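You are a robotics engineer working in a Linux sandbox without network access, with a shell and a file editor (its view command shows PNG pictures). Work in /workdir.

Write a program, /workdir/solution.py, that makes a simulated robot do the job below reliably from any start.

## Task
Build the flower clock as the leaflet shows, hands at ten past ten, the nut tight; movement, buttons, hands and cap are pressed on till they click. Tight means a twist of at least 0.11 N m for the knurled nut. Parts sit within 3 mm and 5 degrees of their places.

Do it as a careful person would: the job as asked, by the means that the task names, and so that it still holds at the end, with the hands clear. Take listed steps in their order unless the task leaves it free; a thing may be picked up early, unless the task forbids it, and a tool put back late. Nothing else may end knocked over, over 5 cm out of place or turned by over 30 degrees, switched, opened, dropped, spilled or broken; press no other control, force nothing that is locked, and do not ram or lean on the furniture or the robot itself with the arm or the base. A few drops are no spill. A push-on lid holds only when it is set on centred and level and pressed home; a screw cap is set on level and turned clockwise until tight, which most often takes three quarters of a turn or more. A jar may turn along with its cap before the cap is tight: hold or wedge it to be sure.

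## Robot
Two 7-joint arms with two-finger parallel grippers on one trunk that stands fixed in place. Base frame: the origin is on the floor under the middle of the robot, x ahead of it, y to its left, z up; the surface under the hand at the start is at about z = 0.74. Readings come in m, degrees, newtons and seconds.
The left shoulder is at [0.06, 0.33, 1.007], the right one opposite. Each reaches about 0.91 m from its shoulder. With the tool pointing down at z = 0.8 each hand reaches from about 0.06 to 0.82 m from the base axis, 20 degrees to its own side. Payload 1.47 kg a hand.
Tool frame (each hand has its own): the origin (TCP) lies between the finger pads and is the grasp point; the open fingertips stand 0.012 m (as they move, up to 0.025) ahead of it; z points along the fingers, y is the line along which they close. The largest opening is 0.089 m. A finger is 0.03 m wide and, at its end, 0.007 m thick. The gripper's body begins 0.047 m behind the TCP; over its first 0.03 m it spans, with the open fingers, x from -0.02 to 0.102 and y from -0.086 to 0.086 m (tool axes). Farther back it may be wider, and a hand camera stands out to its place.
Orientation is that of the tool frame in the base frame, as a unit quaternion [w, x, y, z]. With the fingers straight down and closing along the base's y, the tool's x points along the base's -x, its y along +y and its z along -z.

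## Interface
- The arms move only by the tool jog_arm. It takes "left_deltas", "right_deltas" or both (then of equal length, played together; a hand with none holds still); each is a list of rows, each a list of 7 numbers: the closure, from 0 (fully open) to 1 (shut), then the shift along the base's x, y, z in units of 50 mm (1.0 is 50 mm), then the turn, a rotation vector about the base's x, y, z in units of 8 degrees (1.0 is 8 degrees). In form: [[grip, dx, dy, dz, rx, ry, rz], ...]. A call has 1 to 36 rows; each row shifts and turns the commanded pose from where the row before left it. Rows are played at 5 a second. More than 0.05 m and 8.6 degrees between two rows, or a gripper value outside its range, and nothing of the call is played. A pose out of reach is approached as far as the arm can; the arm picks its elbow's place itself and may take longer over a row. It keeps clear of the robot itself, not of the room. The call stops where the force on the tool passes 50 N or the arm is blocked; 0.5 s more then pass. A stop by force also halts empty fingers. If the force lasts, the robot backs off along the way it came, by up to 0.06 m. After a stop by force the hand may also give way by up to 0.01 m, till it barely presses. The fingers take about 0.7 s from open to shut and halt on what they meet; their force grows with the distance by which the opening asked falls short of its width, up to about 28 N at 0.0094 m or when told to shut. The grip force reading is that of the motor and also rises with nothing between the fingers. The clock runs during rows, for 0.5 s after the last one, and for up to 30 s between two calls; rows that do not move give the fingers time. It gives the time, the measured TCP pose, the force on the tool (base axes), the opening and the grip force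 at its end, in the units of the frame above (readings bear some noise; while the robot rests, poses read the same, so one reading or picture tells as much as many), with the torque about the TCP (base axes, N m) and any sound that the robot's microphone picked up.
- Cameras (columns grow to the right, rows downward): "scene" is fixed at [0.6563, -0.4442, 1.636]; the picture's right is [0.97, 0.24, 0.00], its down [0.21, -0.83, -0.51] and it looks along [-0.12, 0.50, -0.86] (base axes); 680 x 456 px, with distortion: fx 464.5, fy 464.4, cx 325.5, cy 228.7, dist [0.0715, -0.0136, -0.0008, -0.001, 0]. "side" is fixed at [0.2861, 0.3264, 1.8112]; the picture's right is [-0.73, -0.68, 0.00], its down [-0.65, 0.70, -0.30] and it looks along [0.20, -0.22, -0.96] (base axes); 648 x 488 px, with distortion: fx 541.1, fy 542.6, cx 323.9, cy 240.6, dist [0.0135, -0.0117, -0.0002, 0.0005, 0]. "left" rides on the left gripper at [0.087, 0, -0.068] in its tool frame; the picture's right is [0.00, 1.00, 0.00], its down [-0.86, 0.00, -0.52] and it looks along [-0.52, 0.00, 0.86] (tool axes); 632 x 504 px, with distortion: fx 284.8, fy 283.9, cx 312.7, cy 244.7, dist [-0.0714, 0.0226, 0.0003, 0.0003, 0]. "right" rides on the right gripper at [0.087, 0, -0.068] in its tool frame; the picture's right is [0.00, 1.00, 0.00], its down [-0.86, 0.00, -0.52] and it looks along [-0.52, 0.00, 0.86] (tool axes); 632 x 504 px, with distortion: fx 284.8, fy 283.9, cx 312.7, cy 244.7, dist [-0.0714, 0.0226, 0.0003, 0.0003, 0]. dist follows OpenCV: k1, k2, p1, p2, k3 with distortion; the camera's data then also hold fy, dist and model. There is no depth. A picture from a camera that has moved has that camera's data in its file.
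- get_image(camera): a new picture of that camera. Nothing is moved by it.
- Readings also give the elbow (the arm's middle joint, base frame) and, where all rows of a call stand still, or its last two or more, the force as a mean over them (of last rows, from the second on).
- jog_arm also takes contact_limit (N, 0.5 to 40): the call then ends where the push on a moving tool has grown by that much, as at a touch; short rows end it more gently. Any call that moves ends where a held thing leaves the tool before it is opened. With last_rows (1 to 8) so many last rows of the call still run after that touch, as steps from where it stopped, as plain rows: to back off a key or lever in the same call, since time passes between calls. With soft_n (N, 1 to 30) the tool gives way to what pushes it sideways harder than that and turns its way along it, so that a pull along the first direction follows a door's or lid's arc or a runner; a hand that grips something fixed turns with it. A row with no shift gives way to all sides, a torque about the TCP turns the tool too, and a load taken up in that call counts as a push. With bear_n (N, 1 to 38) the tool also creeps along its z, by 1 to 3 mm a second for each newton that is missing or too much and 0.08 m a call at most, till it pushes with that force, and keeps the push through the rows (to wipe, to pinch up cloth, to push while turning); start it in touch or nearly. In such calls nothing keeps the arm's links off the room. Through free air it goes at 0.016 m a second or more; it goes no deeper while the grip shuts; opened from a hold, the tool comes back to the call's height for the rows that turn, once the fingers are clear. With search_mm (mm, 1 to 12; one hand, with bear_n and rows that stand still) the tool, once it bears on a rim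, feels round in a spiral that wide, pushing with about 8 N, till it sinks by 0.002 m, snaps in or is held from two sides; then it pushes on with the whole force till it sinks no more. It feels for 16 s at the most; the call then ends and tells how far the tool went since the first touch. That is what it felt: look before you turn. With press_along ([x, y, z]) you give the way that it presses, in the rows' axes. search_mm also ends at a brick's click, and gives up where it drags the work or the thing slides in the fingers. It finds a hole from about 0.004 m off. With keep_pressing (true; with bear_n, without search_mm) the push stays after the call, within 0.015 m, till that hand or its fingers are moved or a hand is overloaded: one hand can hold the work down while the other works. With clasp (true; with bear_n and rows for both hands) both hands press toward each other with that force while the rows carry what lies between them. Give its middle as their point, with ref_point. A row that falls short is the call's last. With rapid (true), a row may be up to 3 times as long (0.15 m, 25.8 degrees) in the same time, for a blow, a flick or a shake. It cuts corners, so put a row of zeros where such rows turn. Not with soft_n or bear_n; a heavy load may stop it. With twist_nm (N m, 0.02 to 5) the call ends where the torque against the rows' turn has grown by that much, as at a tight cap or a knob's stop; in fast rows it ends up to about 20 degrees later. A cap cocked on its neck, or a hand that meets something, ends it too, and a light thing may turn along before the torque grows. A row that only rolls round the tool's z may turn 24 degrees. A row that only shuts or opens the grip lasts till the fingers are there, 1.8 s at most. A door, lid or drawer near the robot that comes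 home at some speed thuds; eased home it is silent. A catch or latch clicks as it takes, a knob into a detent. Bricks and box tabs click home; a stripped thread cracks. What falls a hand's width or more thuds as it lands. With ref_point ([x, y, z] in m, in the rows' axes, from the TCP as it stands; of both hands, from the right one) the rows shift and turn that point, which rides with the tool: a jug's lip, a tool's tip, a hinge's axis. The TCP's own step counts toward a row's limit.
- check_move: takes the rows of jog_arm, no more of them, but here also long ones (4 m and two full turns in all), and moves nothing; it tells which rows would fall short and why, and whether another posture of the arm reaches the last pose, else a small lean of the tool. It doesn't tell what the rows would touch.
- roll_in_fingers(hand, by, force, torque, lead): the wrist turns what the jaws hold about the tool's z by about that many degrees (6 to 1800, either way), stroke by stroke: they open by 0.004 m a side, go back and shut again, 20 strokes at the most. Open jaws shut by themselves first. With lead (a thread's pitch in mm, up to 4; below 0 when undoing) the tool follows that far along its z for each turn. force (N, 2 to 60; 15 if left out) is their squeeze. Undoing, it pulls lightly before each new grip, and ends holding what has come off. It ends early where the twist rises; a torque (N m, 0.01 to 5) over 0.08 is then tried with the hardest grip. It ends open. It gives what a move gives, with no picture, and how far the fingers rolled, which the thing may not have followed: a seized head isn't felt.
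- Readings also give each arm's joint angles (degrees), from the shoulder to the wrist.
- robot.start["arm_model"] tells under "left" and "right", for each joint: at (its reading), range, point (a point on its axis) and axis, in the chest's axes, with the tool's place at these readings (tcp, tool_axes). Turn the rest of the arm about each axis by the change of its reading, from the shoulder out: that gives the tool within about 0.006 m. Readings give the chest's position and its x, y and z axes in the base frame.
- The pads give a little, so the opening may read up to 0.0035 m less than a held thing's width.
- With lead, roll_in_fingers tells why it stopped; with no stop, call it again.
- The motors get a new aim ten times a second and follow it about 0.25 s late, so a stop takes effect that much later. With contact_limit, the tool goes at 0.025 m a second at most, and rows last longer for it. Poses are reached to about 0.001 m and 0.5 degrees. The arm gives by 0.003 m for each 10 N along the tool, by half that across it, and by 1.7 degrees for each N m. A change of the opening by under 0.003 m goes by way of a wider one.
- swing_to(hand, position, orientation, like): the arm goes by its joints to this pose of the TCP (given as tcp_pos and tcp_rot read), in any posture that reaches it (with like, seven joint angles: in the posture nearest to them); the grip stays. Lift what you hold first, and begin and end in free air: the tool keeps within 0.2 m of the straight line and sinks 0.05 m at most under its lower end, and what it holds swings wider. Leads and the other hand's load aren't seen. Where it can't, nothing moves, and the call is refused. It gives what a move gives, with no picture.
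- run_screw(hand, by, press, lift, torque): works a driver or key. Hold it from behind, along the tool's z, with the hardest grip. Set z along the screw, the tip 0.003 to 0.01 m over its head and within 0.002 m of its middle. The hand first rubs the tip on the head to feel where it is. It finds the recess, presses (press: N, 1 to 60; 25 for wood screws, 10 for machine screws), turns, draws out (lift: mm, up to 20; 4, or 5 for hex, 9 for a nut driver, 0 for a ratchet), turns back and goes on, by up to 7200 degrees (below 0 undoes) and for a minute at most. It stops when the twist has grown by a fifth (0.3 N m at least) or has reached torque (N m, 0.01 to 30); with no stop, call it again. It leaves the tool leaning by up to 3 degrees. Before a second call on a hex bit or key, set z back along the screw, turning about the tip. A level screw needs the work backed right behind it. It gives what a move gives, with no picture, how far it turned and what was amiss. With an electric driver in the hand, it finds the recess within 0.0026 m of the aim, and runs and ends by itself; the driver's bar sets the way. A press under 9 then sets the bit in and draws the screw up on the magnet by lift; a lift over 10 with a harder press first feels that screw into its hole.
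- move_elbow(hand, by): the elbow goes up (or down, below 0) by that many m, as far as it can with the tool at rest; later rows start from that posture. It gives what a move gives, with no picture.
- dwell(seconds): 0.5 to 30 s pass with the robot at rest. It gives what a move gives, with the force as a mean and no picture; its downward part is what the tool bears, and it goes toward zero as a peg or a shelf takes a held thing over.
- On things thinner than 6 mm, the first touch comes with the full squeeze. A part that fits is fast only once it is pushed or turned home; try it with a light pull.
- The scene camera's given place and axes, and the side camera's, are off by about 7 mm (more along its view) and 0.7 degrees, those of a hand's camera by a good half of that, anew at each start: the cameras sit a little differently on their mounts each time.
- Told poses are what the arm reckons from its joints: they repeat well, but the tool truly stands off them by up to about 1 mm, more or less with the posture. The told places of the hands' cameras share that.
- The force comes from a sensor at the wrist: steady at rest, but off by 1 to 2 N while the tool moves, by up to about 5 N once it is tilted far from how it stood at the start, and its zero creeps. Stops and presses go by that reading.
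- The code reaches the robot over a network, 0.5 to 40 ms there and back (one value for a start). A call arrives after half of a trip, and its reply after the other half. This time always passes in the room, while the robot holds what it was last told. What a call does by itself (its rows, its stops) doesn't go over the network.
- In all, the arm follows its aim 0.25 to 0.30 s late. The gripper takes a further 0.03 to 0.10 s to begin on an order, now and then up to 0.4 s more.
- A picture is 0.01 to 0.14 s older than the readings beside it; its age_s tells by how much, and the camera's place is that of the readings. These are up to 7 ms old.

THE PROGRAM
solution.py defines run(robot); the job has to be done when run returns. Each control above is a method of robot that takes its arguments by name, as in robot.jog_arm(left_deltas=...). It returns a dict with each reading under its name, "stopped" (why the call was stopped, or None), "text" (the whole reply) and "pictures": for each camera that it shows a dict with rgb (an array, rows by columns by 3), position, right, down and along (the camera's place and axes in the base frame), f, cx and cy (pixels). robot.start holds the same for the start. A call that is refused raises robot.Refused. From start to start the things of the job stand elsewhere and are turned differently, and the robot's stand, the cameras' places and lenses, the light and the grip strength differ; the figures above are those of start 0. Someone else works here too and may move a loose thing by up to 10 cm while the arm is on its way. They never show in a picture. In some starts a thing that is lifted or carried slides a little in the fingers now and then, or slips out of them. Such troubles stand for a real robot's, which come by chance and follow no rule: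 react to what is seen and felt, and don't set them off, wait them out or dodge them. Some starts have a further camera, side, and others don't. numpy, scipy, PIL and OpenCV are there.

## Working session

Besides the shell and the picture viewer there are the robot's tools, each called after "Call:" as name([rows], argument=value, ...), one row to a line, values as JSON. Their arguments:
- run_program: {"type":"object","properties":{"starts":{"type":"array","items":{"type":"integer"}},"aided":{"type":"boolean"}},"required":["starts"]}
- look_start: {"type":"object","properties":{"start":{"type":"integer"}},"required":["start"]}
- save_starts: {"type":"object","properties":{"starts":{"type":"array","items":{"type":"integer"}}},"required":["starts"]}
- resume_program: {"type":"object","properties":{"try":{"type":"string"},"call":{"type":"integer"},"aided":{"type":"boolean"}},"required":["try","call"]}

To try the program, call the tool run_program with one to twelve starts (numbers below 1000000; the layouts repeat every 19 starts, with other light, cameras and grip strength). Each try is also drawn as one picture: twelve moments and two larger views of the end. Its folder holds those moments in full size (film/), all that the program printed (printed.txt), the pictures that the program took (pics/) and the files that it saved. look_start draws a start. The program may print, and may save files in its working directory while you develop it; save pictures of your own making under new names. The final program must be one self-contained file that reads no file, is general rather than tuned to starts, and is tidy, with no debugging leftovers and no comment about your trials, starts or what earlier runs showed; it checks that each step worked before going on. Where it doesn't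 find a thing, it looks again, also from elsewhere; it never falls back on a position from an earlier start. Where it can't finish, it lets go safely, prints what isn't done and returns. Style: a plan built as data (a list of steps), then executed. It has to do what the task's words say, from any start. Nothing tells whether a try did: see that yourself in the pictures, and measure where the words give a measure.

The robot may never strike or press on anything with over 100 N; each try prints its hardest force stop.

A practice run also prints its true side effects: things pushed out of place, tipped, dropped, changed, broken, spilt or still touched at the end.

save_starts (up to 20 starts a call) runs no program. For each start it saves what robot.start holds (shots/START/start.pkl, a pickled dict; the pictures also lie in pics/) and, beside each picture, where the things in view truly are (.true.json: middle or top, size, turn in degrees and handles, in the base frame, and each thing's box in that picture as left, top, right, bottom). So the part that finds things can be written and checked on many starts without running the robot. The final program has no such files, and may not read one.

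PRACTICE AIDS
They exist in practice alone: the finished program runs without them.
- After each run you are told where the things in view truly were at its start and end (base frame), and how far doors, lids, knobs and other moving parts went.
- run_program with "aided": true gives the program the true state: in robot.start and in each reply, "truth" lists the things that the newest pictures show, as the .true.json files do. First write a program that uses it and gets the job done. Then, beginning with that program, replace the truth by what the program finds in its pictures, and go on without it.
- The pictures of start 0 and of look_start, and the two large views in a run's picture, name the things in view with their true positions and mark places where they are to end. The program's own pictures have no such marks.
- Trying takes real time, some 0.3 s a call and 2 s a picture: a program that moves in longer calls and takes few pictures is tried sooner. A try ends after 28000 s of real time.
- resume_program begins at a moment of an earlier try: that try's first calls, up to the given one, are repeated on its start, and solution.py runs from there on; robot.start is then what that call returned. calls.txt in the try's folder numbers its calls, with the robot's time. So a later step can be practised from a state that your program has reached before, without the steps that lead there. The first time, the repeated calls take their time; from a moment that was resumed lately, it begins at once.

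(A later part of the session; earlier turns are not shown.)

```bash
cd /workdir && cat src/h_builder.py
```

```text
# ---------------------------------------------------------------- doing the steps

SURVEY = [(0.40, 0.40, 10), (0.66, 0.38, 10), (0.40, -0.30, -25), (0.66, -0.28, -25), (0.64, 0.0, 0), (0.40, 0.05, 0)]
WIGGLES = np.array([1.2, 1.6, 2.2, 3.0]) * MM
TIGHT, WRIST_RANGE = 0.16, 155


def cheapest(options, trouble):
    """The option whose cost, its first entry, is least."""
    best = min(options, key=lambda option: option[0], default=[np.inf])
    if best[0] == np.inf:
        raise Trouble(trouble)
    return best


class Builder:
    """Carries out steps, one arm at a time, while the other waits at the side."""

    def __init__(self, robot, plan):
        self.left, self.right = Arm(robot, "left"), Arm(robot, "right")
        self.arm = self.left
        self.scene = Scene()
        self.loose = [step.kind for step in plan]
        self.base, self.fitted = CASE, []
        self.bad_grasps = []

    # ------------------------------------------------------------ getting about

    def use(self, arm):
        if arm is not self.arm:
            self.go(self.arm.home)
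            self.arm = arm

    def lifted(self, tool):
        """A pose, raised if need be till the fingers and their load clear all that stands on the board."""
        load = self.arm.load
        points = np.vstack([finger_points(30 * MM, 0)] + ([load.pose(solid) for solid in load.kind.body] if load else []))
        mat = self.scene.mat_height if self.scene.board else NOMINAL_MAT_HEIGHT
        return tool.shifted(UP * max(mat + TRAVEL_HEIGHT - tool(points)[:, 2].min(), 0))

    def drawn_back(self, tool):
        """A pose, drawn back if need be to where the tool can turn without brushing the leaflet."""
        board = self.scene.board
        return tool.shifted(-board.R[:, 0] * max(board.inverse()(tool.p)[0] - 0.08, 0)) if board else tool

    def go(self, goal):
        """Brings the tool over a goal, at the travelling height or above."""
        start, end = self.lifted(self.arm.pose), self.lifted(goal)
        if flat(end.p - start.p) < 60 * MM and np.linalg.norm(turn_of(end.R @ start.R.T)) < 20:
            self.arm.travel([start], [end])
        else:
            self.arm.travel([start, self.drawn_back(start)], [self.drawn_back(end), end])

    def look_from(self, arm, tool):
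        self.use(arm)
        arm.opening = arm.opening if arm.load else OPEN
        self.go(tool)
        return arm.look()

    # ------------------------------------------------------------ finding things

    def survey(self):
        """Looks over the table, finds where the cameras truly sit, and enters all that is seen."""
        scene, seen = self.scene, []
        for arm in (self.left, self.right):
            arm.swing_home()
        for x, y, yaw in SURVEY:
            arm = self.left if y > 0.2 else self.right
            seen.append((arm, self.look_from(arm, Pose((x, y, 1.0), pointing_down(yaw)))))
        if not scene.locate_board([view for _, view in seen]):
            raise Trouble("the work board was not found")
        for _, view in seen:
            scene.note(scene.detect(view, [DIAL, CASE]))
        mat_height = np.mean([self.calibrate(self.right, self.find(CASE)),
                              self.calibrate(self.left, self.find(DIAL)) - DIAL_STAND.p[2]])
        views = [HandView(view.picture, view.width, arm.correction) for arm, view in seen]
        scene.locate_board(views, mat_height, 0.1 * MM)
        scene.clock = self.find(CASE)
        scene.things.remove(scene.clock)
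        for view in views:
            scene.note(scene.detect(view, [MOVEMENT]))
        for view in views:
            scene.note(scene.detect(view, self.small_kinds()))

    def calibrate(self, arm, thing):
        """Finds a camera's correction from a close picture of a large level thing; returns the thing's height."""
        kind = thing.kind
        for yaw in (15, 60, 110):
            tool = Pose(thing.pose.p + UP * (kind.height + 95 * MM), pointing_down(yaw * arm.side))
            view = self.look_from(arm, tool)
            pose = roughly(view, kind.shape, [thing.pose.shifted(UP * dz * MM) for dz in (-6, -2, 2, 6)], 25)[0]
            fit = Fit([view], kind.shape, pose, [5 * MM] * 3 + [1, 1, 2], reaches=(8, 6, 4, 3, 2, 1.5))
            if fit.support > 0.7:
                in_camera = view.camera.inverse() * fit.pose
                arm.correction = camera_correction(view, fit.pose)
                if arm.correction:
                    thing.pose, thing.scale = (view.told * arm.correction * in_camera).levelled(), np.inf
                    return thing.pose.p[2]
            else:
                self.scene.things.remove(thing)
                thing = self.find(kind, thing.pose.p)
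        raise Trouble(f"the {arm.hand} camera could not be calibrated")

    def small_kinds(self):
        return [kind for kind in dict.fromkeys(self.loose) if kind.radius < 20 * MM]

    def lookouts(self, near):
        """Arms and poses that between them show the whole work area, those nearest to a point first."""
        board = self.scene.board
        places = [(Pose(board((x, y, 0.2)), pointing_down(yaw, lean)), board((aim, y, 0)))
                  for y in (-0.45, -0.3, -0.15, 0, 0.15, 0.3, 0.42)
                  for x, yaw, lean, aim in [(-0.17, 0, 0, -0.15), (0.02, 0, 0, 0.04), (0.13, 180, 25, 0.18)]]
        for tool, _ in sorted(places, key=lambda place: flat(place[1] - near)):
            arm = self.arm if self.arm.load else self.left if tool.p[1] > 0.08 else self.right
            if tool.R[2, 0] < 0.1:
                tool = Pose(tool.p, pointing_down(25 * arm.side))
            if np.linalg.norm(arm.wrist(tool)) < LONGEST_REACH:
                yield arm, tool

    def find(self, kind, near=None):
        """The best-seen loose thing of a kind; if none is known, it is searched for."""
        lookouts = self.lookouts(self.arm.pose.p if near is None else near)
        while not self.scene.known(kind):
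            lookout = next(lookouts, None)
            if lookout is None:
                raise Trouble(f"no {kind.name} was found")
            view = self.look_from(*lookout)
            kinds = self.small_kinds() if kind.radius < 20 * MM else [kind]
            self.scene.note(self.scene.detect(view, kinds, tumbled=BUTTONS + [kind]))
        return self.scene.known(kind)[0]

    def inspect(self, thing):
        """A thing as it lies now, seen from close by, or None; one that is tipped is seen from two places."""
        view = self.arm.look()
        thing = self.scene.review(view, self.small_kinds(), thing)
        if thing and thing.kind.round and 15 < thing.pose.tilt < 165:
            self.go(self.arm.pose.shifted((-30 * MM, 50 * MM * self.arm.side, 10 * MM)))
            views = [self.arm.look(), view]
            pose = thing.turned_over().pose if thing.pose.R[:, 2] @ (view.camera.p - thing.middle) < 0 else thing.pose
            thing.pose = fit_freely(views, thing.kind, pose, [], (6, 4, 3, 2, 1.5)).pose
        if thing and thing.kind.round and thing.upright:
            thing.pose = thing.pose.levelled()
        return thing

    def load_solids(self, view):
        load = self.arm.load
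        return [view.tool(load.pose(solid)) for solid in load.kind.body] if load else []

    def see_clock(self, view, behind=()):
        """Renews the clock's pose from a picture; tells whether it is about where it was."""
        clock, behind = self.scene.clock, [*behind, *self.load_solids(view)]
        guess = roughly(view, clock.kind.shape, [clock.pose.levelled()], 14, behind)[0]
        fit = Fit([view], clock.kind.shape, guess, [3 * MM, 3 * MM, 1.5 * MM, 0.15, 0.15, 4], behind=behind,
                  reaches=(8, 5, 3, 2, 1.5))
        if fit.support > 0.55 and fit.count > 60:
            clock.pose = fit.pose
        return clock.pose is fit.pose

    def find_clock(self):
        """Looks at the clock from above, and for it elsewhere if it is gone; returns the picture that shows it."""
        clock = self.scene.clock
        for arm, tool in self.lookouts(clock.pose.p):
            view = self.look_from(arm, tool)
            view.hidden |= view.mask(self.load_solids(view), 3)
            for thing in self.scene.detect(view, [self.base]):
                clock.pose = thing.pose
                if self.see_clock(view):
                    return view
        raise Trouble("the clock was not found")

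    def see_load(self, view):
        """Renews the held part's pose in the fingers."""
        load, bare = self.arm.load, view.unmasked()
        kind, expected = load.kind, view.tool * load.pose
        yaw_doubt, tilt_doubt = (0.01, 0.3) if kind.round else (1.5, 1.5)
        guess = roughly(bare, kind.shape, [expected], 5)[0]
        fit = Fit([bare], kind.shape, guess, [2 * MM, 1 * MM, 0.4 * MM, 0.3, tilt_doubt, yaw_doubt], view.tool.R)
        if fit.support < 0.8:
            guesses = [expected.nudged(np.r_[view.tool.R[:, 2] * depth * MM, view.tool.R[:, 1] * tilt])
                       for depth in (0, 3) for tilt in (0, -10, 10, -22, 22)]
            guess = roughly(bare, kind.shape, guesses, 20, normal=view.tool.R[:, 2])[0]
            slid = Fit([bare], kind.shape, guess, [3 * MM, 1 * MM, 2 * MM, 1, 8, yaw_doubt], view.tool.R)
            fit = slid if slid.support > fit.support + 0.08 else fit
        seen = judge(bare, kind, fit)
        if fit.support < 0.5 or np.linalg.norm(turn_of(seen.pose.R @ expected.R.T)) > 12:
            raise Trouble(f"the {kind.name} does not sit right in the fingers")
        load.pose = view.tool.inverse() * seen.pose

    # ------------------------------------------------------------ taking and leaving things

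    def plan_grasp(self, thing, seat):
        def surcharge(grasp):
            like = [bad for bad in self.bad_grasps if bad.arm is grasp.arm and flat(bad.tool.p - grasp.tool.p) < 25 * MM
                    and np.linalg.norm(turn_of(bad.tool.R @ grasp.tool.R.T)) < 25]
            return 3 * (grasp.arm is not self.arm) + 6 * len(like)
        for tight in (False, True):
            planner = Planner(self.scene, thing, tight)
            grasp = planner.best_grasp((self.left, self.right), thing, seat, surcharge)
            if grasp:
                return planner, grasp
        self.scene.things.remove(thing)
        raise Trouble(f"the {thing.kind.name} cannot be reached")

    def take(self, step):
        """Ends with the step's part in a hand that can fit it; an awkward one is first brought to a free spot."""
        last_seen = None
        for _ in range(12):
            thing = self.find(step.kind, last_seen)
            last_seen = thing.pose.p
            planner, grasp = self.plan_grasp(thing, step.seat)
            self.use(grasp.arm)
            if step.kind is DIAL:
                self.look_ahead(step, grasp)
            self.arm.opening = min(grasp.load.grip.width + 2 * grasp.play, OPEN)
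            self.bad_grasps.append(grasp)
            self.go(cheapest(planner.viewpoints(self.arm, thing, grasp), "the part cannot be seen")[1])
            self.bad_grasps.pop()
            thing = self.inspect(thing)
            grasp = thing and self.plan_grasp(thing, step.seat)[1]
            if grasp and grasp.arm is self.arm:
                self.grasp(thing, grasp)
                if grasp.load.grip is step.kind.grip:
                    return
                self.set_down()
        raise Trouble(f"the {step.kind.name} could not be taken")

    def look_ahead(self, step, grasp):
        """Renews the clock's pose for a part so large that it will hide the clock."""
        if not self.see_clock(self.look_from(grasp.arm, self.fitting(step, grasp.arm, grasp.load)[0])):
            raise Trouble("the clock is not where it was")

    def grasp(self, thing, grasp):
        arm, load, grip = self.arm, grasp.load, grasp.load.grip
        self.bad_grasps.append(grasp)
        arm.opening = min(grip.width + 2 * grasp.play, OPEN)
        self.go(grasp.tool)
        arm.move(grasp.tool.shifted(UP * 14 * MM))
        lift = grip.clearance + tip_reach(grip.width) - tip_reach(arm.opening)
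        by_touch = grasp.on_ground and grip.clearance < 1.5 * MM
        if arm.feel(grasp.tool.p - arm.pose.p - UP * (lift + 2.5 * MM) * by_touch):
            if arm.pose.p[2] + lift - grasp.tool.p[2] > 3.5 * MM:
                raise Trouble(f"the fingers met something over the {thing.kind.name}")
            arm.shift(UP * lift)
        elif by_touch:
            arm.move(grasp.tool)
        arm.close_on(load)
        arm.sounds.clear()
        self.bad_grasps.pop()
        self.scene.things.remove(thing)

    def release(self):
        arm = self.arm
        arm.open_to(arm.load.grip.width + 7 * MM)

    def set_down(self):
        """Leaves the held part at a free spot."""
        arm, load = self.arm, self.arm.load
        options = Planner(self.scene).set_downs(arm, load)
        tool = cheapest(((cost + abs(arm.spin_to(tool)[0]) / 50, tool) for cost, tool in options), "no place is free")[1]
        self.go(tool)
        arm.move(tool.shifted(UP * 20 * MM))
        arm.feel(-UP * 26 * MM, step=3 * MM)
        thing = Thing(load.kind, arm.pose * load.pose, score=2.0)
        thing.pose = thing.pose.levelled() if thing.pose.tilt < 45 else thing.pose
        self.release()
        self.scene.things.append(thing)

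    # ------------------------------------------------------------ fitting them

    def gap(self, target):
        """How high the held part is over its place on the clock."""
        return (self.arm.pose * self.arm.load.pose).p[2] - (self.scene.clock.pose * target).p[2]

    def line_up(self, target, within):
        """Moves the held part, at its height, till the camera shows it nearly over its place; returns the shift
        that is still to be made."""
        arm, kind = self.arm, self.arm.load.kind
        for last in (False, False, True):
            view = arm.look()
            self.see_load(view)
            if kind is not DIAL and not self.see_clock(view):
                raise Trouble("the clock is not where it was")
            place, held = self.scene.clock.pose * target, arm.pose * arm.load.pose
            shift, rotation = (place.p - held.p) * (1, 1, 0), turn_of(place.R @ held.R.T)
            rotation *= np.linalg.norm(rotation) > (2 if kind.round else 0.8 if kind.radius > 20 * MM else 1.3)
            if last or flat(shift) < within and not rotation.any():
                return shift
            arm.move(held.nudged(np.r_[shift, rotation]) * arm.load.pose.inverse())

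    def fitting(self, step, arm, load):
        """The pose in which an arm best puts its load on, and the load's place on the clock then."""
        def effort(tool):
            spin, roll = arm.spin_to(tool)
            return abs(roll * arm.side - 120) / 15 if step.kind is NUT else abs(spin) / 50
        options = Planner(self.scene).fittings(arm, load, step.seat)
        return cheapest(((cost + effort(tool), tool, target) for cost, tool, target in options),
                        f"the place of the {step.name} cannot be reached")[1:]

    def bring(self, step):
        """Brings the held part to just over the start of its close fit; returns its place on the clock."""
        arm = self.arm
        tool, target = self.fitting(step, arm, arm.load)
        self.go(tool)
        aside = self.line_up(target, 6 * MM)
        if arm.feel(-UP * (self.gap(target) - step.entry - 2.5 * MM), step=5 * MM, aside=aside):
            arm.shift(UP * 3 * MM)
        return target

    def lower(self, step, target):
        """Lowers the held part till it rests on its seat, feeling round for the way if it rests too high."""
        arm = self.arm
        tips = arm.pose(finger_points(arm.width, 0))[:, 2].min()
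        rest = step.rest + max((arm.pose * arm.load.pose).p[2] - tips, 0)

        def settles(aside=None):
            if not arm.clicked and not arm.feel(-UP * (self.gap(target) - rest + 5 * MM), step.touch, aside=aside):
                raise Trouble(f"nothing was felt under the {step.name}")
            return arm.clicked or self.gap(target) < rest + max(2 * MM, (step.entry - rest) / 2)

        for radius in WIGGLES:
            if settles(self.line_up(target, 1.2 * MM)):
                return
            arm.wiggle(radius, min(step.touch, 3))
            if settles():
                return
            if arm.caught():
                break
        raise Trouble(f"the {step.name} would not go on")

    def lay(self, step, target):
        """Nothing is to be done: the part rests on its seat."""

    def press(self, step, target):
        """Presses the part home, harder and harder till it clicks; a click that went unheard is felt by a pull."""
        arm = self.arm
        for share in (0.5, 1.0, 1.5):
            if not arm.clicked:
                arm.feel(arm.downward * (2 * GIVE * share * step.force + 2 * MM), share * step.force)
        if not (arm.clicked or arm.caught()):
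            raise Trouble(f"the {step.name} did not click")

    def screw(self, step, target):
        """Runs the nut down stroke by stroke, leaning on it so that the case cannot turn along, and tightens it."""
        arm = self.arm
        for _ in range(16):
            arm.rest()
            idle_twist = arm.twist
            arm.shift(arm.downward * GIVE * step.force)
            stroke = arm.rows(rotation=-UP * (WRIST_RANGE + arm.side * arm.roll), turn_step=20)
            tight = arm.play(stroke, twist_nm=0.06) and self.tighten(step, idle_twist)
            arm.ease()
            if tight:
                return
            self.regrip(target)
        raise Trouble("the nut did not come tight")

    def tighten(self, step, idle_twist):
        """Turns in small steps till the twist is enough; gives up if the wrist's range ends or the twist fades."""
        arm, twists = self.arm, []
        while arm.side * arm.roll > -WRIST_RANGE - 10 and len(twists) < 16:
            slipping = len(twists) > 2 and twists[-1] < twists[-3] + 0.02 and twists[-1] > 0.07
            wanted = 2.5 * step.force if slipping else 1.5 * step.force
            arm.shift(arm.downward * GIVE * max(wanted - (arm.push - arm.free_push), 0))
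            arm.play(arm.rows(rotation=-UP * 7, turn_step=4) + arm.rows() * 4)
            twists.append(arm.twist - idle_twist)
            if twists[-1] > TIGHT and np.mean(twists[-2:]) > 0.8 * TIGHT:
                return True
            if len(twists) > 4 and max(twists[-4:]) < 0.05:
                break
        return False

    def regrip(self, target):
        """Lets the nut go, winds the wrist back, and grips the nut again on its axis."""
        arm, grip = self.arm, self.arm.load.grip
        arm.open_to(grip.width + 10 * MM)
        arm.play(arm.rows(rotation=UP * (WRIST_RANGE - arm.side * arm.roll), turn_step=23) + arm.rows() * 2)
        nut = self.scene.clock.pose * target
        if not self.see_clock(arm.look(), [nut(solid * (1, 1, 1.6)) for solid in NUT.body]):
            raise Trouble("the clock is not where it was")
        nut = self.scene.clock.pose * target
        tool = Pose(nut.p + UP * (grip.clearance + tip_reach(grip.width)), pointing_down(tool_yaw(arm.pose)))
        arm.move(tool)
        arm.close_on(Load(NUT, grip, tool.inverse() * nut))

    # ------------------------------------------------------------ checking

    def seen_at(self, view, step, height):
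        """The step's part as a picture shows it at about a height over its seat."""
        clock, kind = self.scene.clock, step.kind
        place = (clock.pose * step.seat).shifted(UP * height)
        behind = [solid for solid in clock.body if solid[:, 2].max() > place.p[2] + kind.height + 1 * MM]
        spread = [0.5 * MM, 0.5 * MM, 2 * MM, 0.01, 0.01, 0.01 if kind.round else 4]
        reaches = (8, 5, 3, 2, 1.5) if kind.radius > 20 * MM else (4, 3, 2, 1.5)
        return judge(view, kind, Fit([view], kind.shape, place, spread, behind=behind, reaches=reaches), behind)

    def on_seat(self, step, heights=(0,)):
        """The step's part, if it is seen on its seat or at one of the heights over it."""
        arm, clock = self.arm, self.scene.clock
        for turned in (0, 70, 70):
            place = clock.pose * step.seat
            spin = -turned * arm.side * np.sign(arm.roll)
            self.go(Pose(place.p if turned else arm.pose.p, turn(UP * spin) @ arm.pose.R))
            view = arm.look()
            if step.kind is DIAL or self.see_clock(view, [place(solid) for solid in step.kind.body]):
                seen = max((self.seen_at(view, step, height) for height in heights), key=lambda thing: thing.score)
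                if seen.score > FOUND and flat(seen.pose.p - (clock.pose * step.seat).p) < 2.5 * MM:
                    return seen
        return None

    def confirm(self, step):
        """Checks that the step's part is seen in its place, and takes it for a part of the clock."""
        seen = self.on_seat(step)
        miss = seen and (self.scene.clock.pose * step.seat).inverse() * seen.pose
        if not seen or abs(miss.p[2]) > 2.2 * MM or abs(miss.yaw) > 3.5:
            raise Trouble(f"the {step.name} is not seen in its place")
        self.add_to_clock(step.kind, seen.pose)

    def add_to_clock(self, kind, pose):
        clock = self.scene.clock
        if kind is DIAL:
            below = pose.inverse() * clock.pose
            self.fitted = [(CASE, below)] + [(part, below * seat) for part, seat in self.fitted]
            self.base, clock.pose = DIAL, pose
        else:
            self.fitted.append((kind, clock.pose.inverse() * pose))
        clock.kind = assembly(self.base, self.fitted)
        self.loose.remove(kind)

    def let_go(self):
        """Leaves what the hand holds at a free spot, or where it is if it is fast there, and raises the hand."""
        arm = self.arm
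        if arm.load and not arm.caught():
            self.set_down()
        arm.open_to(min(arm.width + 8 * MM, OPEN))
        self.go(arm.pose)

    def take_in_place(self, step):
        """Grips the step's part if it was left on or over its seat; returns its place on the clock then."""
        self.look_from(*self.over_seat(step))
        thing = self.on_seat(step, np.arange(0, 21, 4) * MM)
        if thing is None:
            return None
        options = Planner(self.scene).grasps(self.arm, thing, step.kind.grip)
        self.scene.things.append(thing)
        self.grasp(thing, cheapest(options, f"the {step.name} cannot be reached")[1])
        return step.seat

    def over_seat(self, step):
        """An arm and a pose from which it sees the step's seat."""
        place = self.scene.clock.pose * step.seat
        options = [(Planner(self.scene).strain(arm, tool) + 3 * (arm is not self.arm), arm, tool)
                   for arm in (self.left, self.right) for lean in (0, 24)
                   for tool in [Pose(place.p, pointing_down(azimuth(place.p - arm.shoulder) + 180 * bool(lean), lean))]]
        return cheapest(options, f"the place of the {step.name} cannot be reached")[1:]

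    def carry_out(self, step):
        """Does one step, in several attempts if need be; tells whether it is done."""
        for attempt in range(6):
            try:
                target = None
                if attempt:
                    self.let_go()
                    self.find_clock()
                    target = self.take_in_place(step)
                if target is None:
                    self.take(step)
                    target = self.bring(step)
                self.lower(step, target)
                step.fasten(self, step, target)
                self.release()
                self.confirm(step)
                return True
            except (Trouble, self.arm.robot.Refused) as trouble:
                print(f"{step.name}: {trouble}")
        return False

    def withdraw(self):
        self.let_go()
        self.go(self.arm.home)
```

```bash
cd /workdir && cat src/b_view.py src/c_parts.py src/d_gripper.py
```

```text
# ---------------------------------------------------------------- pictures

MAT_RGB = np.array([85.0, 115.0, 99.0])
COLOURS = {  # ranges of hue, saturation and value, in a picture scaled so that the mat has MAT_RGB
    "mat": (138, 168, 0.16, 0.5, 0.1, 9), "dark": (0, 360, 0, 0.16, 0, 0.44), "red": (-10, 11, 0.4, 1, 0.25, 9),
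    "wood": (22, 34, 0.3, 0.65, 0.2, 9), "brass": (35, 52, 0.42, 1, 0.15, 9), "yellow": (39, 66, 0.28, 1, 0.2, 9),
    "purple": (252, 295, 0.13, 1, 0.15, 9), "pink": (322, 358, 0.12, 0.4, 0.35, 9), "blue": (192, 230, 0.15, 1, 0.2, 9),
    "brown": (6, 23, 0.14, 0.45, 0.15, 0.65), "green": (100, 136, 0.16, 0.6, 0.15, 0.7),
    "cream": (20, 80, 0.055, 0.25, 0.45, 9), "glare": (0, 360, 0, 0.4, 0.9, 9), "white": (0, 360, 0, 0.17, 0.55, 9),
    "pansy": (-70, 33, 0.18, 0.55, 0.2, 9), "slate": (195, 320, 0.04, 0.25, 0.25, 9), "rose": (300, 348, 0.2, 1, 0.2, 9),
    "umber": (-40, 70, 0, 0.38, 0, 0.33),
}


class View:
    """One picture with the pose of its camera, and a mask of what is hidden in it."""

    def __init__(self, picture, correction=Pose()):
        self.rgb = np.ascontiguousarray(picture["rgb"])
        u, _, vt = np.linalg.svd(np.array([picture["right"], picture["down"], picture["along"]]).T)
        self.told = Pose(picture["position"], u @ vt)
        self.camera = self.told * correction
        self.focal = np.array([picture["f"], picture.get("fy", picture["f"])])
        self.centre = np.array([picture["cx"], picture["cy"]])
        self.distortion = np.array(picture.get("dist", np.zeros(5)), float)
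        self.smooth = cv2.GaussianBlur(self.rgb.astype(np.float32), (0, 0), 0.7)
        self.hidden = np.zeros(self.rgb.shape[:2], np.uint8)
        self.colour_masks = {}

    @cached_property
    def hsv(self):
        hue, saturation, value = cv2.split(cv2.cvtColor(self.smooth[::4, ::4] / 255, cv2.COLOR_RGB2HSV))
        mat = self.smooth[::4, ::4][(abs(hue - 147) < 33) & (saturation > 0.17) & (value > 0.15)]
        gain = MAT_RGB / np.median(mat, axis=0) if len(mat) > 150 else 1.0
        return cv2.cvtColor((self.smooth * gain / 255).astype(np.float32), cv2.COLOR_RGB2HSV)

    @cached_property
    def gradient(self):
        shade = np.log(self.smooth + 25)
        return np.dstack([cv2.Sobel(shade, cv2.CV_32F, dx, 1 - dx) / 8 for dx in (1, 0)])

    def coloured(self, names):
        """A mask of the pixels that have one of the colours, given as words."""
        if names not in self.colour_masks:
            mask = np.zeros_like(self.hidden)
            for name in names.split():
                low, high = np.array(COLOURS[name][::2], float), np.array(COLOURS[name][1::2], float)
                mask |= cv2.inRange(self.hsv, low, high) | cv2.inRange(self.hsv, low + (360, 0, 0), high + (360, 0, 0))
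            self.colour_masks[names] = mask & 1
        return self.colour_masks[names]

    def scale(self, point):
        """Pixels per metre at a point."""
        return self.focal[0] / max((point - self.camera.p) @ self.camera.R[:, 2], 0.02)

    def project(self, points):
        """Pixels of points; those behind the camera or far to its side land outside the picture."""
        q = (np.asarray(points, float) - self.camera.p) @ self.camera.R
        depth = np.maximum(q[..., 2], 1e-3)
        x, y = q[..., 0] / depth, q[..., 1] / depth
        k1, k2, p1, p2, k3 = self.distortion
        r = np.minimum(x * x + y * y, 3.0)
        bent = [x * k + 2 * p1 * x * y + p2 * (r + 2 * x * x), y * k + p1 * (r + 2 * y * y) + 2 * p2 * x * y]
        return np.clip(np.stack(bent, -1), -20, 20) * self.focal + self.centre

    def on_plane(self, pixel, point, normal=UP):
        """Where a pixel's ray meets the plane through a point."""
        plain = (np.array(pixel, float).reshape(1, 1, 2) - self.centre) / self.focal
        ray = self.camera.R @ np.append(cv2.undistortPoints(plain, np.eye(3), self.distortion), 1.0)
        return self.camera.p + ray * ((point - self.camera.p) @ normal) / (ray @ normal)

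    def shows(self, pixels, hidden=None):
        """Which of the pixels lie inside the picture and are not hidden."""
        hidden = self.hidden if hidden is None else hidden
        column, row = np.moveaxis(np.round(pixels).astype(int), -1, 0)
        inside = (column > 3) & (row > 3) & (column < hidden.shape[1] - 4) & (row < hidden.shape[0] - 4)
        return inside & (hidden[row * inside, column * inside] == 0)

    def cover(self, mask, solid, margin):
        """Marks in mask what a convex solid hides, widened by margin pixels."""
        hull = cv2.convexHull(np.round(self.project(solid) * 8).astype(np.int32))
        cv2.fillConvexPoly(mask, hull, 1, shift=3)
        cv2.polylines(mask, [hull], True, 1, 2 * margin + 1, shift=3)

    def mask(self, solids, margin=0):
        mask = np.zeros_like(self.hidden)
        for solid in solids:
            self.cover(mask, solid, margin)
        return mask

    def outline(self, solids, behind=()):
        """Points on the outlines of convex solids (listed from front to back) that are not hidden
        behind other solids, their pixels, and the outward normals there."""
        hidden = self.hidden | self.mask(behind, 2)
        found = [(np.zeros((0, 3)), np.zeros((0, 2)), np.zeros((0, 2)))]
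        for solid in solids:
            q = (solid - self.camera.p) @ self.camera.R
            if q[:, 2].min() < 0.02:
                continue
            plain = (q[:, :2] / q[:, 2:] * self.focal).astype(np.float32)
            a = cv2.convexHull(plain, returnPoints=False).ravel()
            b = np.roll(a, -1)
            lengths = np.maximum(np.linalg.norm(plain[b] - plain[a], axis=1), 1e-6)
            ends = np.cumsum(lengths)
            count = int(np.clip(ends[-1] / 2, 8, 300))
            along = (np.arange(count) + 0.5) * ends[-1] / count
            k = np.minimum(np.searchsorted(ends, along), len(a) - 1)
            side = solid[b[k]] - solid[a[k]]
            points = solid[b[k]] - side * ((ends[k] - along) / lengths[k])[:, None]
            pixels = self.project(points)
            tangents = self.project(points + 0.01 * side) - pixels
            normals = tangents[:, ::-1] * [1, -1] / np.maximum(np.linalg.norm(tangents, axis=1), 1e-9)[:, None]
            seen = self.shows(pixels, hidden)
            found.append((points[seen], pixels[seen], normals[seen]))
            self.cover(hidden, solid, 1)
        return [np.vstack(column) for column in zip(*found)]

    def edges(self, pixels, normals, reach):
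        """Along each normal: the distance to the likeliest edge, its contrast, and whether it gets brighter."""
        t = np.arange(-reach - 1.5, reach + 1.6, 0.5)
        profile = sample(self.smooth, pixels[:, None] + normals[:, None] * t[:, None], cv2.INTER_CUBIC)
        change = profile[:, 2:] - profile[:, :-2]
        slope, t = np.linalg.norm(change, axis=2), t[1:-1]
        peak = (slope[:, 1:-1] >= slope[:, :-2]) & (slope[:, 1:-1] >= slope[:, 2:])
        merit = peak * np.sqrt(slope[:, 1:-1]) * np.exp(-(t[1:-1] / reach) ** 2)
        i, k = np.arange(len(pixels)), merit.argmax(1) + 1
        before, top, after = slope[i, k - 1], slope[i, k], slope[i, k + 1]
        distance = t[k] + np.clip(0.25 * (before - after) / np.minimum(before - 2 * top + after, -1e-6), -0.5, 0.5)
        return distance, top * (merit.max(1) > 0), np.sign(change[i, k].sum(1))

    def best_shift(self, pixels, normals, radius):
        """The shift of an outline, up to radius pixels, that lays most of it on edges; and how much (0 to 1)."""
        every = slice(None, None, 1 + len(pixels) // 160)
        pixels, normals = pixels[every], normals[every].astype(np.float32)
        steps = np.arange(-radius, radius + 1)
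        shifts = np.stack(np.meshgrid(steps, steps), -1).reshape(-1, 2)
        moved = np.clip(np.round(pixels).astype(int) + shifts[:, None], 0, np.array(self.hidden.shape[::-1]) - 1)
        g = self.gradient[moved[..., 1], moved[..., 0]]
        across = np.linalg.norm(g[..., :3] * normals[:, :1] + g[..., 3:] * normals[:, 1:], axis=2)
        along = np.linalg.norm(g[..., :3] * normals[:, 1:] - g[..., 3:] * normals[:, :1], axis=2)
        excess = np.maximum(across - 1.5 * along, 0)
        score = (excess / (excess + 0.06)).mean(1)
        best = np.argmax(score * (1 - 0.1 * (shifts ** 2).sum(1) / max(radius, 1) ** 2))
        return shifts[best], float(score[best])


def sample(image, pixels, how=cv2.INTER_LINEAR):
    pixels = np.asarray(pixels, np.float32)
    return cv2.remap(image, pixels[..., 0], pixels[..., 1], how, borderMode=cv2.BORDER_REPLICATE)


class Fit:
    """The pose at which a shape's outlines lie on the edges of the views, near a guess.

    spread gives the guess's doubt: three lengths and three angles along the given axes.
    support is the share of the visible outline that found an edge, count its number of points.
    """

    def __init__(self, views, shape, guess, spread, axes=np.eye(3), behind=(), reaches=(4, 3, 2, 2, 1.5)):
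        scale = np.zeros((7, 7))
        scale[:3, :3], scale[3:6, 3:6], scale[6, 6] = axes * spread[:3], axes * spread[3:], 0.3
        state = np.zeros(7)
        self.pose, self.support, self.count, self.bloom = guess, 0.0, 0, 0.0
        for reach in reaches:
            rows, misses, weights = self.measure(views, [self.pose(solid) for solid in shape], behind, reach)
            if len(misses) < 8:
                self.support = 0.0
                return
            slope = rows @ scale
            misses = misses + slope[:, :6] @ state[:6]
            for _ in range(5):
                w = weights / (1 + ((misses - slope @ state) / (0.25 * reach)) ** 2) / 0.6 ** 2
                normal = slope.T @ (slope * w[:, None]) + np.eye(7)
                state = np.linalg.solve(normal, slope.T @ (w * misses))
            self.pose = guess.nudged((scale @ state)[:6])
            self.support = float(np.mean((np.abs(misses - slope @ state) < 0.8) & (weights > 0.2)))
            self.count, self.bloom = len(misses), state[6] * scale[6, 6]

    def measure(self, views, solids, behind, reach):
        """For each outline point: how a shift, a turn and the bloom of bright areas move it across
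        the outline, how far the edge lies from it, and how much that edge counts."""
        rows, misses, weights = [np.zeros((0, 7))], [np.zeros(0)], [np.zeros(0)]
        for view in views:
            points, pixels, normals = view.outline(solids, behind)
            if len(points) == 0:
                continue
            distance, contrast, brighter = view.edges(pixels, normals, reach)
            shift = np.stack([((view.project(points + 1e-5 * e) - pixels) * normals).sum(1) / 1e-5
                              for e in np.eye(3)], 1)
            rows.append(np.c_[shift, np.radians(np.cross(points - self.pose.p, shift)), -brighter])
            misses.append(distance)
            weights.append(np.clip((contrast - 2) / 12, 0, 1))
        return np.vstack(rows), np.concatenate(misses), np.concatenate(weights)


def roughly(view, shape, guesses, radius, behind=(), normal=UP):
    """Of the guesses, each shifted across normal by up to radius pixels, the one that lies best on edges."""
    best, best_score = guesses[0], 0.0
    for guess in guesses:
        points, pixels, normals = view.outline([guess(solid) for solid in shape], behind)
        if len(points) < 8:
            continue
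        shift, score = view.best_shift(pixels, normals, radius)
        if score > best_score:
            middle = points.mean(0)
            moved = view.on_plane(view.project(middle) + shift, middle, normal)
            best, best_score = guess.shifted(moved - middle), score
    return best, best_score


# ---------------------------------------------------------------- the parts

@dataclass(eq=False)
class Grip:
    """A way to hold a part."""
    width: float
    sites: list                 # (point between the pads, the tool's yaw), in the part's frame
    bite: float                 # how far the fingertips should reach past that point ...
    least_bite: float           # ... and how far they must
    clearance: float            # between the fingertips and what lies under them
    floor: float = None         # a height on the part that they must also clear
    leans: tuple = (0,)
    offsets: tuple = (0,)       # of that point along the tool's x, in mm
    gentle: bool = False
    play: float = 6 * MM        # between each open finger and the part


@dataclass(eq=False)
class Kind:
    """What a part looks like and how it is held. Its origin is the middle of its underside;
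    the dial's lies in its face."""
    name: str
    shape: list                 # convex solids and printed patches whose outlines show, from front to back
    body: list                  # convex solids that fill it
    paint: list                 # (points on its top, the colours they have)
    mark: str                   # the colour by which it is first spotted ...
    mark_size: float            # ... the length of that spot ...
    mark_at: tuple              # ... and its place on the part
    radius: float
    height: float
    grip: Grip = None           # for fitting it
    carry: Grip = None          # for bringing it to a better place
    round: bool = False
    tumbles: bool = False       # it may lie on its side or its back


def on_dial(hour, radius, z=0.0):
    """A point at an hour mark, in the dial's frame (x toward twelve, z up from the face)."""
    return heading(-30.0 * hour) * radius + UP * z


def ring(radius, z, x=0.0):
    return circle(radius * MM, z * MM, (x * MM, 0), 16)


def all_round(z):
    return [(UP * z, yaw) for yaw in range(0, 360, 15)]


def lengthwise(z):
    return [(UP * z, 180), (UP * z, 0)]


LEANS, OFFSETS = (0, 12, 24, 36, 48, -12, -22), (0, 5, -5, 9, -9)
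BRASSY = "brass yellow glare"


def round_part(name, profile, hole, paint, mark, tips):
    """A turned part, gripped with the fingertips tips mm above its underside."""
    radius, height = max(r for r, _ in profile) * MM, profile[-1][1] * MM
    body, thick = [lathe(profile, count=36)], height > 5 * MM
    grip = Grip(2 * radius, all_round(height / 2), height / 2 - tips * MM, -1 * MM if thick else 0.2 * MM,
                2.5 * MM if thick else 0.3 * MM, 0.0 if thick else None, LEANS[:3] if thick else (0,), OFFSETS, not thick)
    carry = replace(grip, clearance=min(grip.clearance, 0.8 * MM), floor=None, leans=LEANS)
    return Kind(name, ([lathe([(hole, height / MM)], count=24)] if hole else []) + body, body,
                [(ring(r, height / MM), colours) for r, colours in paint], mark, 2 * radius, (0, 0, 0.8 * height),
                radius, height, grip, carry, round=True, tumbles=thick)


def button(colour, flower_radius, flower):
    kind = round_part(colour + " button", [(11.9, 0), (11.9, 9.2), (11.6, 9.9), (10.9, 10.2)], 0,
                      [(10.4, colour + " glare"), (flower_radius, flower)], colour, 3)
    kind.shape.insert(0, lathe([(11.6, 9.9)], count=36))
    return kind


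def clock_hand(name, colour, hole, blade):
    length, hub = blade[-1][0], lathe([(7.05, 0), (7.05, 4.8)], count=32)
    outline = np.array([(x, side * y, 2.5) for x, y in blade for side in (1, -1)]) * MM
    paint = [(box(np.linspace(0.3, 0.7, 6) * length, (-2, 2), (2.5,)), colour), (ring(4.8, 4.8), colour + " dark")]
    grip = Grip(14.1 * MM, lengthwise(2.4 * MM), 4 * MM, 0.0, 0.8 * MM, 0.0, offsets=OFFSETS[:3])
    return Kind(name, [lathe([(hole, 4.8)], count=16), hub[32:], outline, hub], [hub, outline], paint, colour,
                length * MM, (0.38 * length * MM, 0, 3 * MM), 7.05 * MM, 4.8 * MM, grip, replace(grip, leans=LEANS))


PEG_CIRCLE = 72 * MM
PEGS = [lathe([(3, 0), (3, 2.8), (2.1, 3.7)], on_dial(hour, PEG_CIRCLE), 16) for hour in range(12)]
DIAL_PRINT = [np.array([(56, 0, 0), (38, 8, 0), (38, -8, 0)]) * MM] + [
    Pose.level((0, 0, 0), 30 * hour)(box((47, 55), (-0.8, 0.8), (0,))) for hour in range(1, 12)]
DIAL_DISC = lathe([(95, 0), (95, -6.6)], count=144)
BY_TWO_PEGS = Grip(78 * MM, [(on_dial(hour, 62.35 * MM, 2 * MM), -30 * hour) for hour in range(12)],
                   4 * MM, 0.0, 0.0, 0.0, offsets=(8,), play=3.5 * MM)
DIAL = Kind("dial", PEGS + DIAL_PRINT + [lathe([(4.15, 0)], count=24), DIAL_DISC],
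            PEGS + [DIAL_DISC, lathe([(10, -13.5), (10, -6.6)], count=12)],
            [(ring(89, 0), "cream white glare"), (ring(2.5, 0, 44), "red")], "red", 18 * MM, (44 * MM, 0, 0),
            95 * MM, 0.0, BY_TWO_PEGS, replace(BY_TWO_PEGS))

FRAME = box((-33.85, 33.85), (-33.85, 33.85), (13.4,))
CASE_RIM = [lathe([(70.1, 25)], count=16), lathe([(78, 0), (78, 25)], count=144)]
HANGER = [lathe([(6, 1.8)], (0.1102, 0), 24), lathe([(10.95, 1.8)], (0.1102, 0), 36), box((78, 99), (-6.7, 6.7), (1.8,))]
CASE = Kind("case", [box((28.65, 33.85), (-9, 9), (13.4,)), box((-28.65, 28.65), (-28.65, 28.65), (13.4,)), FRAME,
                     box((66, 76.5), (-12.9, 12.9), (25,))] + CASE_RIM + HANGER,
            [lathe([(78, 8)], count=24), FRAME] + HANGER + [
                Pose.level((0, 0, 0), yaw)(box((69, 78), (-15, 15), (0, 25))) for yaw in np.arange(0, 360, 22.5)],
            [(ring(74, 25), "wood"), (ring(8.5, 1.8, 110.2), BRASSY)], "wood", 156 * MM, (0, 0, 15 * MM), 78 * MM, 25 * MM)

SHAFT = [lathe([(r, low), (r, high)], count=16)
         for r, low, high in [(1, 44.5, 49.3), (1.6, 39, 44.5), (2.3, 30, 39), (4, 14.1, 29.3)]]
HOUSING = [box((28, 40), (-8, 8), (0, 11.5)), box((-28, 28), (-28, 28), (0, 14.1))]
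MOVEMENT = Kind("movement", SHAFT + [HOUSING[1][1::2]] + HOUSING, SHAFT + HOUSING,
                [(ring(21, 14.1), "dark umber slate white"), (ring(3, 11.5, 35), "red")], "red", 18 * MM, (34 * MM, 0, 9 * MM),
                28 * MM, 14.1 * MM, Grip(56 * MM, lengthwise(10.5 * MM), 3.5 * MM, 2 * MM, 2 * MM, offsets=OFFSETS[:3]),
                Grip(8 * MM, all_round(23 * MM), 5 * MM, 0.0, 2 * MM, 14.1 * MM, LEANS, OFFSETS))

RUBBER_WASHER = round_part("rubber washer", [(13, 0), (13, 1.8)], 4.33, [(8, "dark umber")], "dark umber", -2)
BRASS_WASHER = round_part("brass washer", [(11, 0), (11, 1.6)], 4.33, [(7.5, BRASSY)], "brass yellow", -2)
NUT = round_part("nut", [(12.37, 0), (12.37, 8)], 4.05, [(6.5, BRASSY)], "brass yellow", 2.5)
NUT.grip = replace(NUT.grip, leans=(0,), offsets=(0,))
CAP = round_part("cap", [(6.3, 0), (6.3, 8), (5.85, 9.15), (4.8, 9.6)], 0, [(3, BRASSY)], "brass yellow", 3)
BUTTONS = [button("purple", 1.6, "cream yellow brass wood"), button("yellow", 5, "pansy"),
           button("pink", 2.5, "slate"), button("blue", 4.5, "rose")]
HOUR_HAND = clock_hand("hour hand", "brown", 2.49, [(7, 2.95), (16, 6.95), (25.9, 5.6), (40.1, 0)])
MINUTE_HAND = clock_hand("minute hand", "green", 1.86, [(7, 2.6), (22.9, 5.46), (36.7, 4.36), (56.2, 0)])

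# The work board; its origin is the middle of the mat, x points to the rail.
BOARD_THICKNESS = 9 * MM
MAT = box((-160, 160), (-420, 420), (0,))
RAIL = box((151, 159), (-420, 420), (0, 22))
DIAL_STAND = Pose((0, 0.3, 30.5 * MM))
FIXTURES = [RAIL, lathe([(52, 0), (52, 17)], DIAL_STAND.p)] + [
    box((x - 16, x + 16), (140, 150), (0, 8)) for x in (-120, -60)] + [
    box((40, 135), (y - 4, y + 4), (0, 8)) for y in (-275, -310)]
WORK_AREA = np.array([(-0.29, -0.58), (0.40, 0.50)])
# The leaflet is a tent card; its origin is the middle of its front edge.
LEAFLET = np.array([(x, y, z) for x, z in [(0, 0), (165, 270), (330, 0)] for y in (-215, 215)]) * MM


# ---------------------------------------------------------------- the gripper

OPEN = 88.8 * MM
CAMERA_MOUNT = Pose((0.0864, 0, -0.068), turn((0, -31.12, 0)) @ turn((0, 0, 90)))


def tip_reach(width):
    """How far the fingertips stand ahead of the TCP; they swing forward as they close."""
    return 55 * MM * np.cos(np.arcsin((35.465 * MM - (OPEN - width) / 2) / (55 * MM))) - 30.04 * MM


def pointing_down(yaw, lean=0.0):
    """Tool axes with the camera looking toward yaw; a positive lean raises the camera's side."""
    return turn(UP * yaw) @ turn((0, 180 + lean, 0))


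def slab(half_width, ys, zs, corner):
    """A plate across y with rounded corners; sizes in mm."""
    arc = [(corner * (np.cos(a) - 1), corner * (np.sin(a) - 1)) for a in np.radians([0, 22.5, 45, 67.5, 90])]
    return np.array([(side * (half_width + x), y, end) for side in (1, -1) for y in ys
                     for x, z in arc for end in (zs[0] - z, zs[1] + z)]) * MM


FINGER = [slab(14.85, (0.05, 1.7), (-40.7, -1.35), 3.5), slab(16.87, (1.7, 6.07), (-41.7, -1.67), 3.7),
          box((-9.1, 9.1), (6.07, 12.8), (-46, -13.4))]


def both_sides(solids, width):
    return [(solid + (0.3 * MM, width / 2, tip_reach(width))) * (1, side, 1) for side in (1, -1) for solid in solids]


def linkage(width):
    """Solids, in the tool's frame, that enclose what the hand's camera sees behind the fingers."""
    knuckle = box((-16, 17), (4, 19), (-41, -52)) + (0, width / 2, tip_reach(width))
    link = np.vstack([knuckle, box((-16, 17), (9, 66), (-58, -62))])
    return [link, link * (1, -1, 1), box((-20, 20), (-70, 70), (-45, -60))]


class HandView(View):
    """A picture from a hand's camera, with the tool's pose and with the fingers masked."""

    def __init__(self, picture, width, correction=None):
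        super().__init__(picture, correction or Pose())
        self.picture, self.width = picture, width
        self.tool = self.told * CAMERA_MOUNT.inverse()
        gripper = both_sides(FINGER, width) + linkage(width)
        self.hidden = self.mask([self.tool(solid) for solid in gripper], 2 if correction else 16)

    def unmasked(self):
        """For a held part, which lies in front of the fingers."""
        view = copy.copy(self)
        view.hidden = np.zeros_like(self.hidden)
        return view


def camera_correction(view, level):
    """Where a hand's camera truly sits, relative to its told place, or None if the fingers are unclear.

    The seen pose of a level thing gives the camera's tilt; the open fingers give the rest.
    """
    view.camera = Pose(view.camera.p, turn(np.degrees(np.cross(level.R[:, 2], UP))) @ view.camera.R)
    fingers, along = both_sides(FINGER, view.width), view.camera.R[:, 2]
    view.hidden = view.mask([view.tool(solid) for solid in linkage(view.width)], 12)
    guesses = [view.tool.shifted(along * depth * MM) for depth in range(-14, 15, 2)]
    seen = roughly(view, fingers, guesses, 24, normal=along)[0]
    for rim in (9, 5, 5):
        inside = cv2.erode(view.mask([seen(solid) for solid in fingers]), np.ones((rim, rim), np.uint8))
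        view.hidden = inside | view.mask([seen(solid) for solid in linkage(view.width)], 2)
        fit = Fit([view], fingers, Pose(seen.p, view.tool.R), [3 * MM] * 3 + [0.01, 0.01, 0.5])
        seen = fit.pose
    return view.told.inverse() * view.tool * seen.inverse() * view.camera if fit.support > 0.7 else None
```

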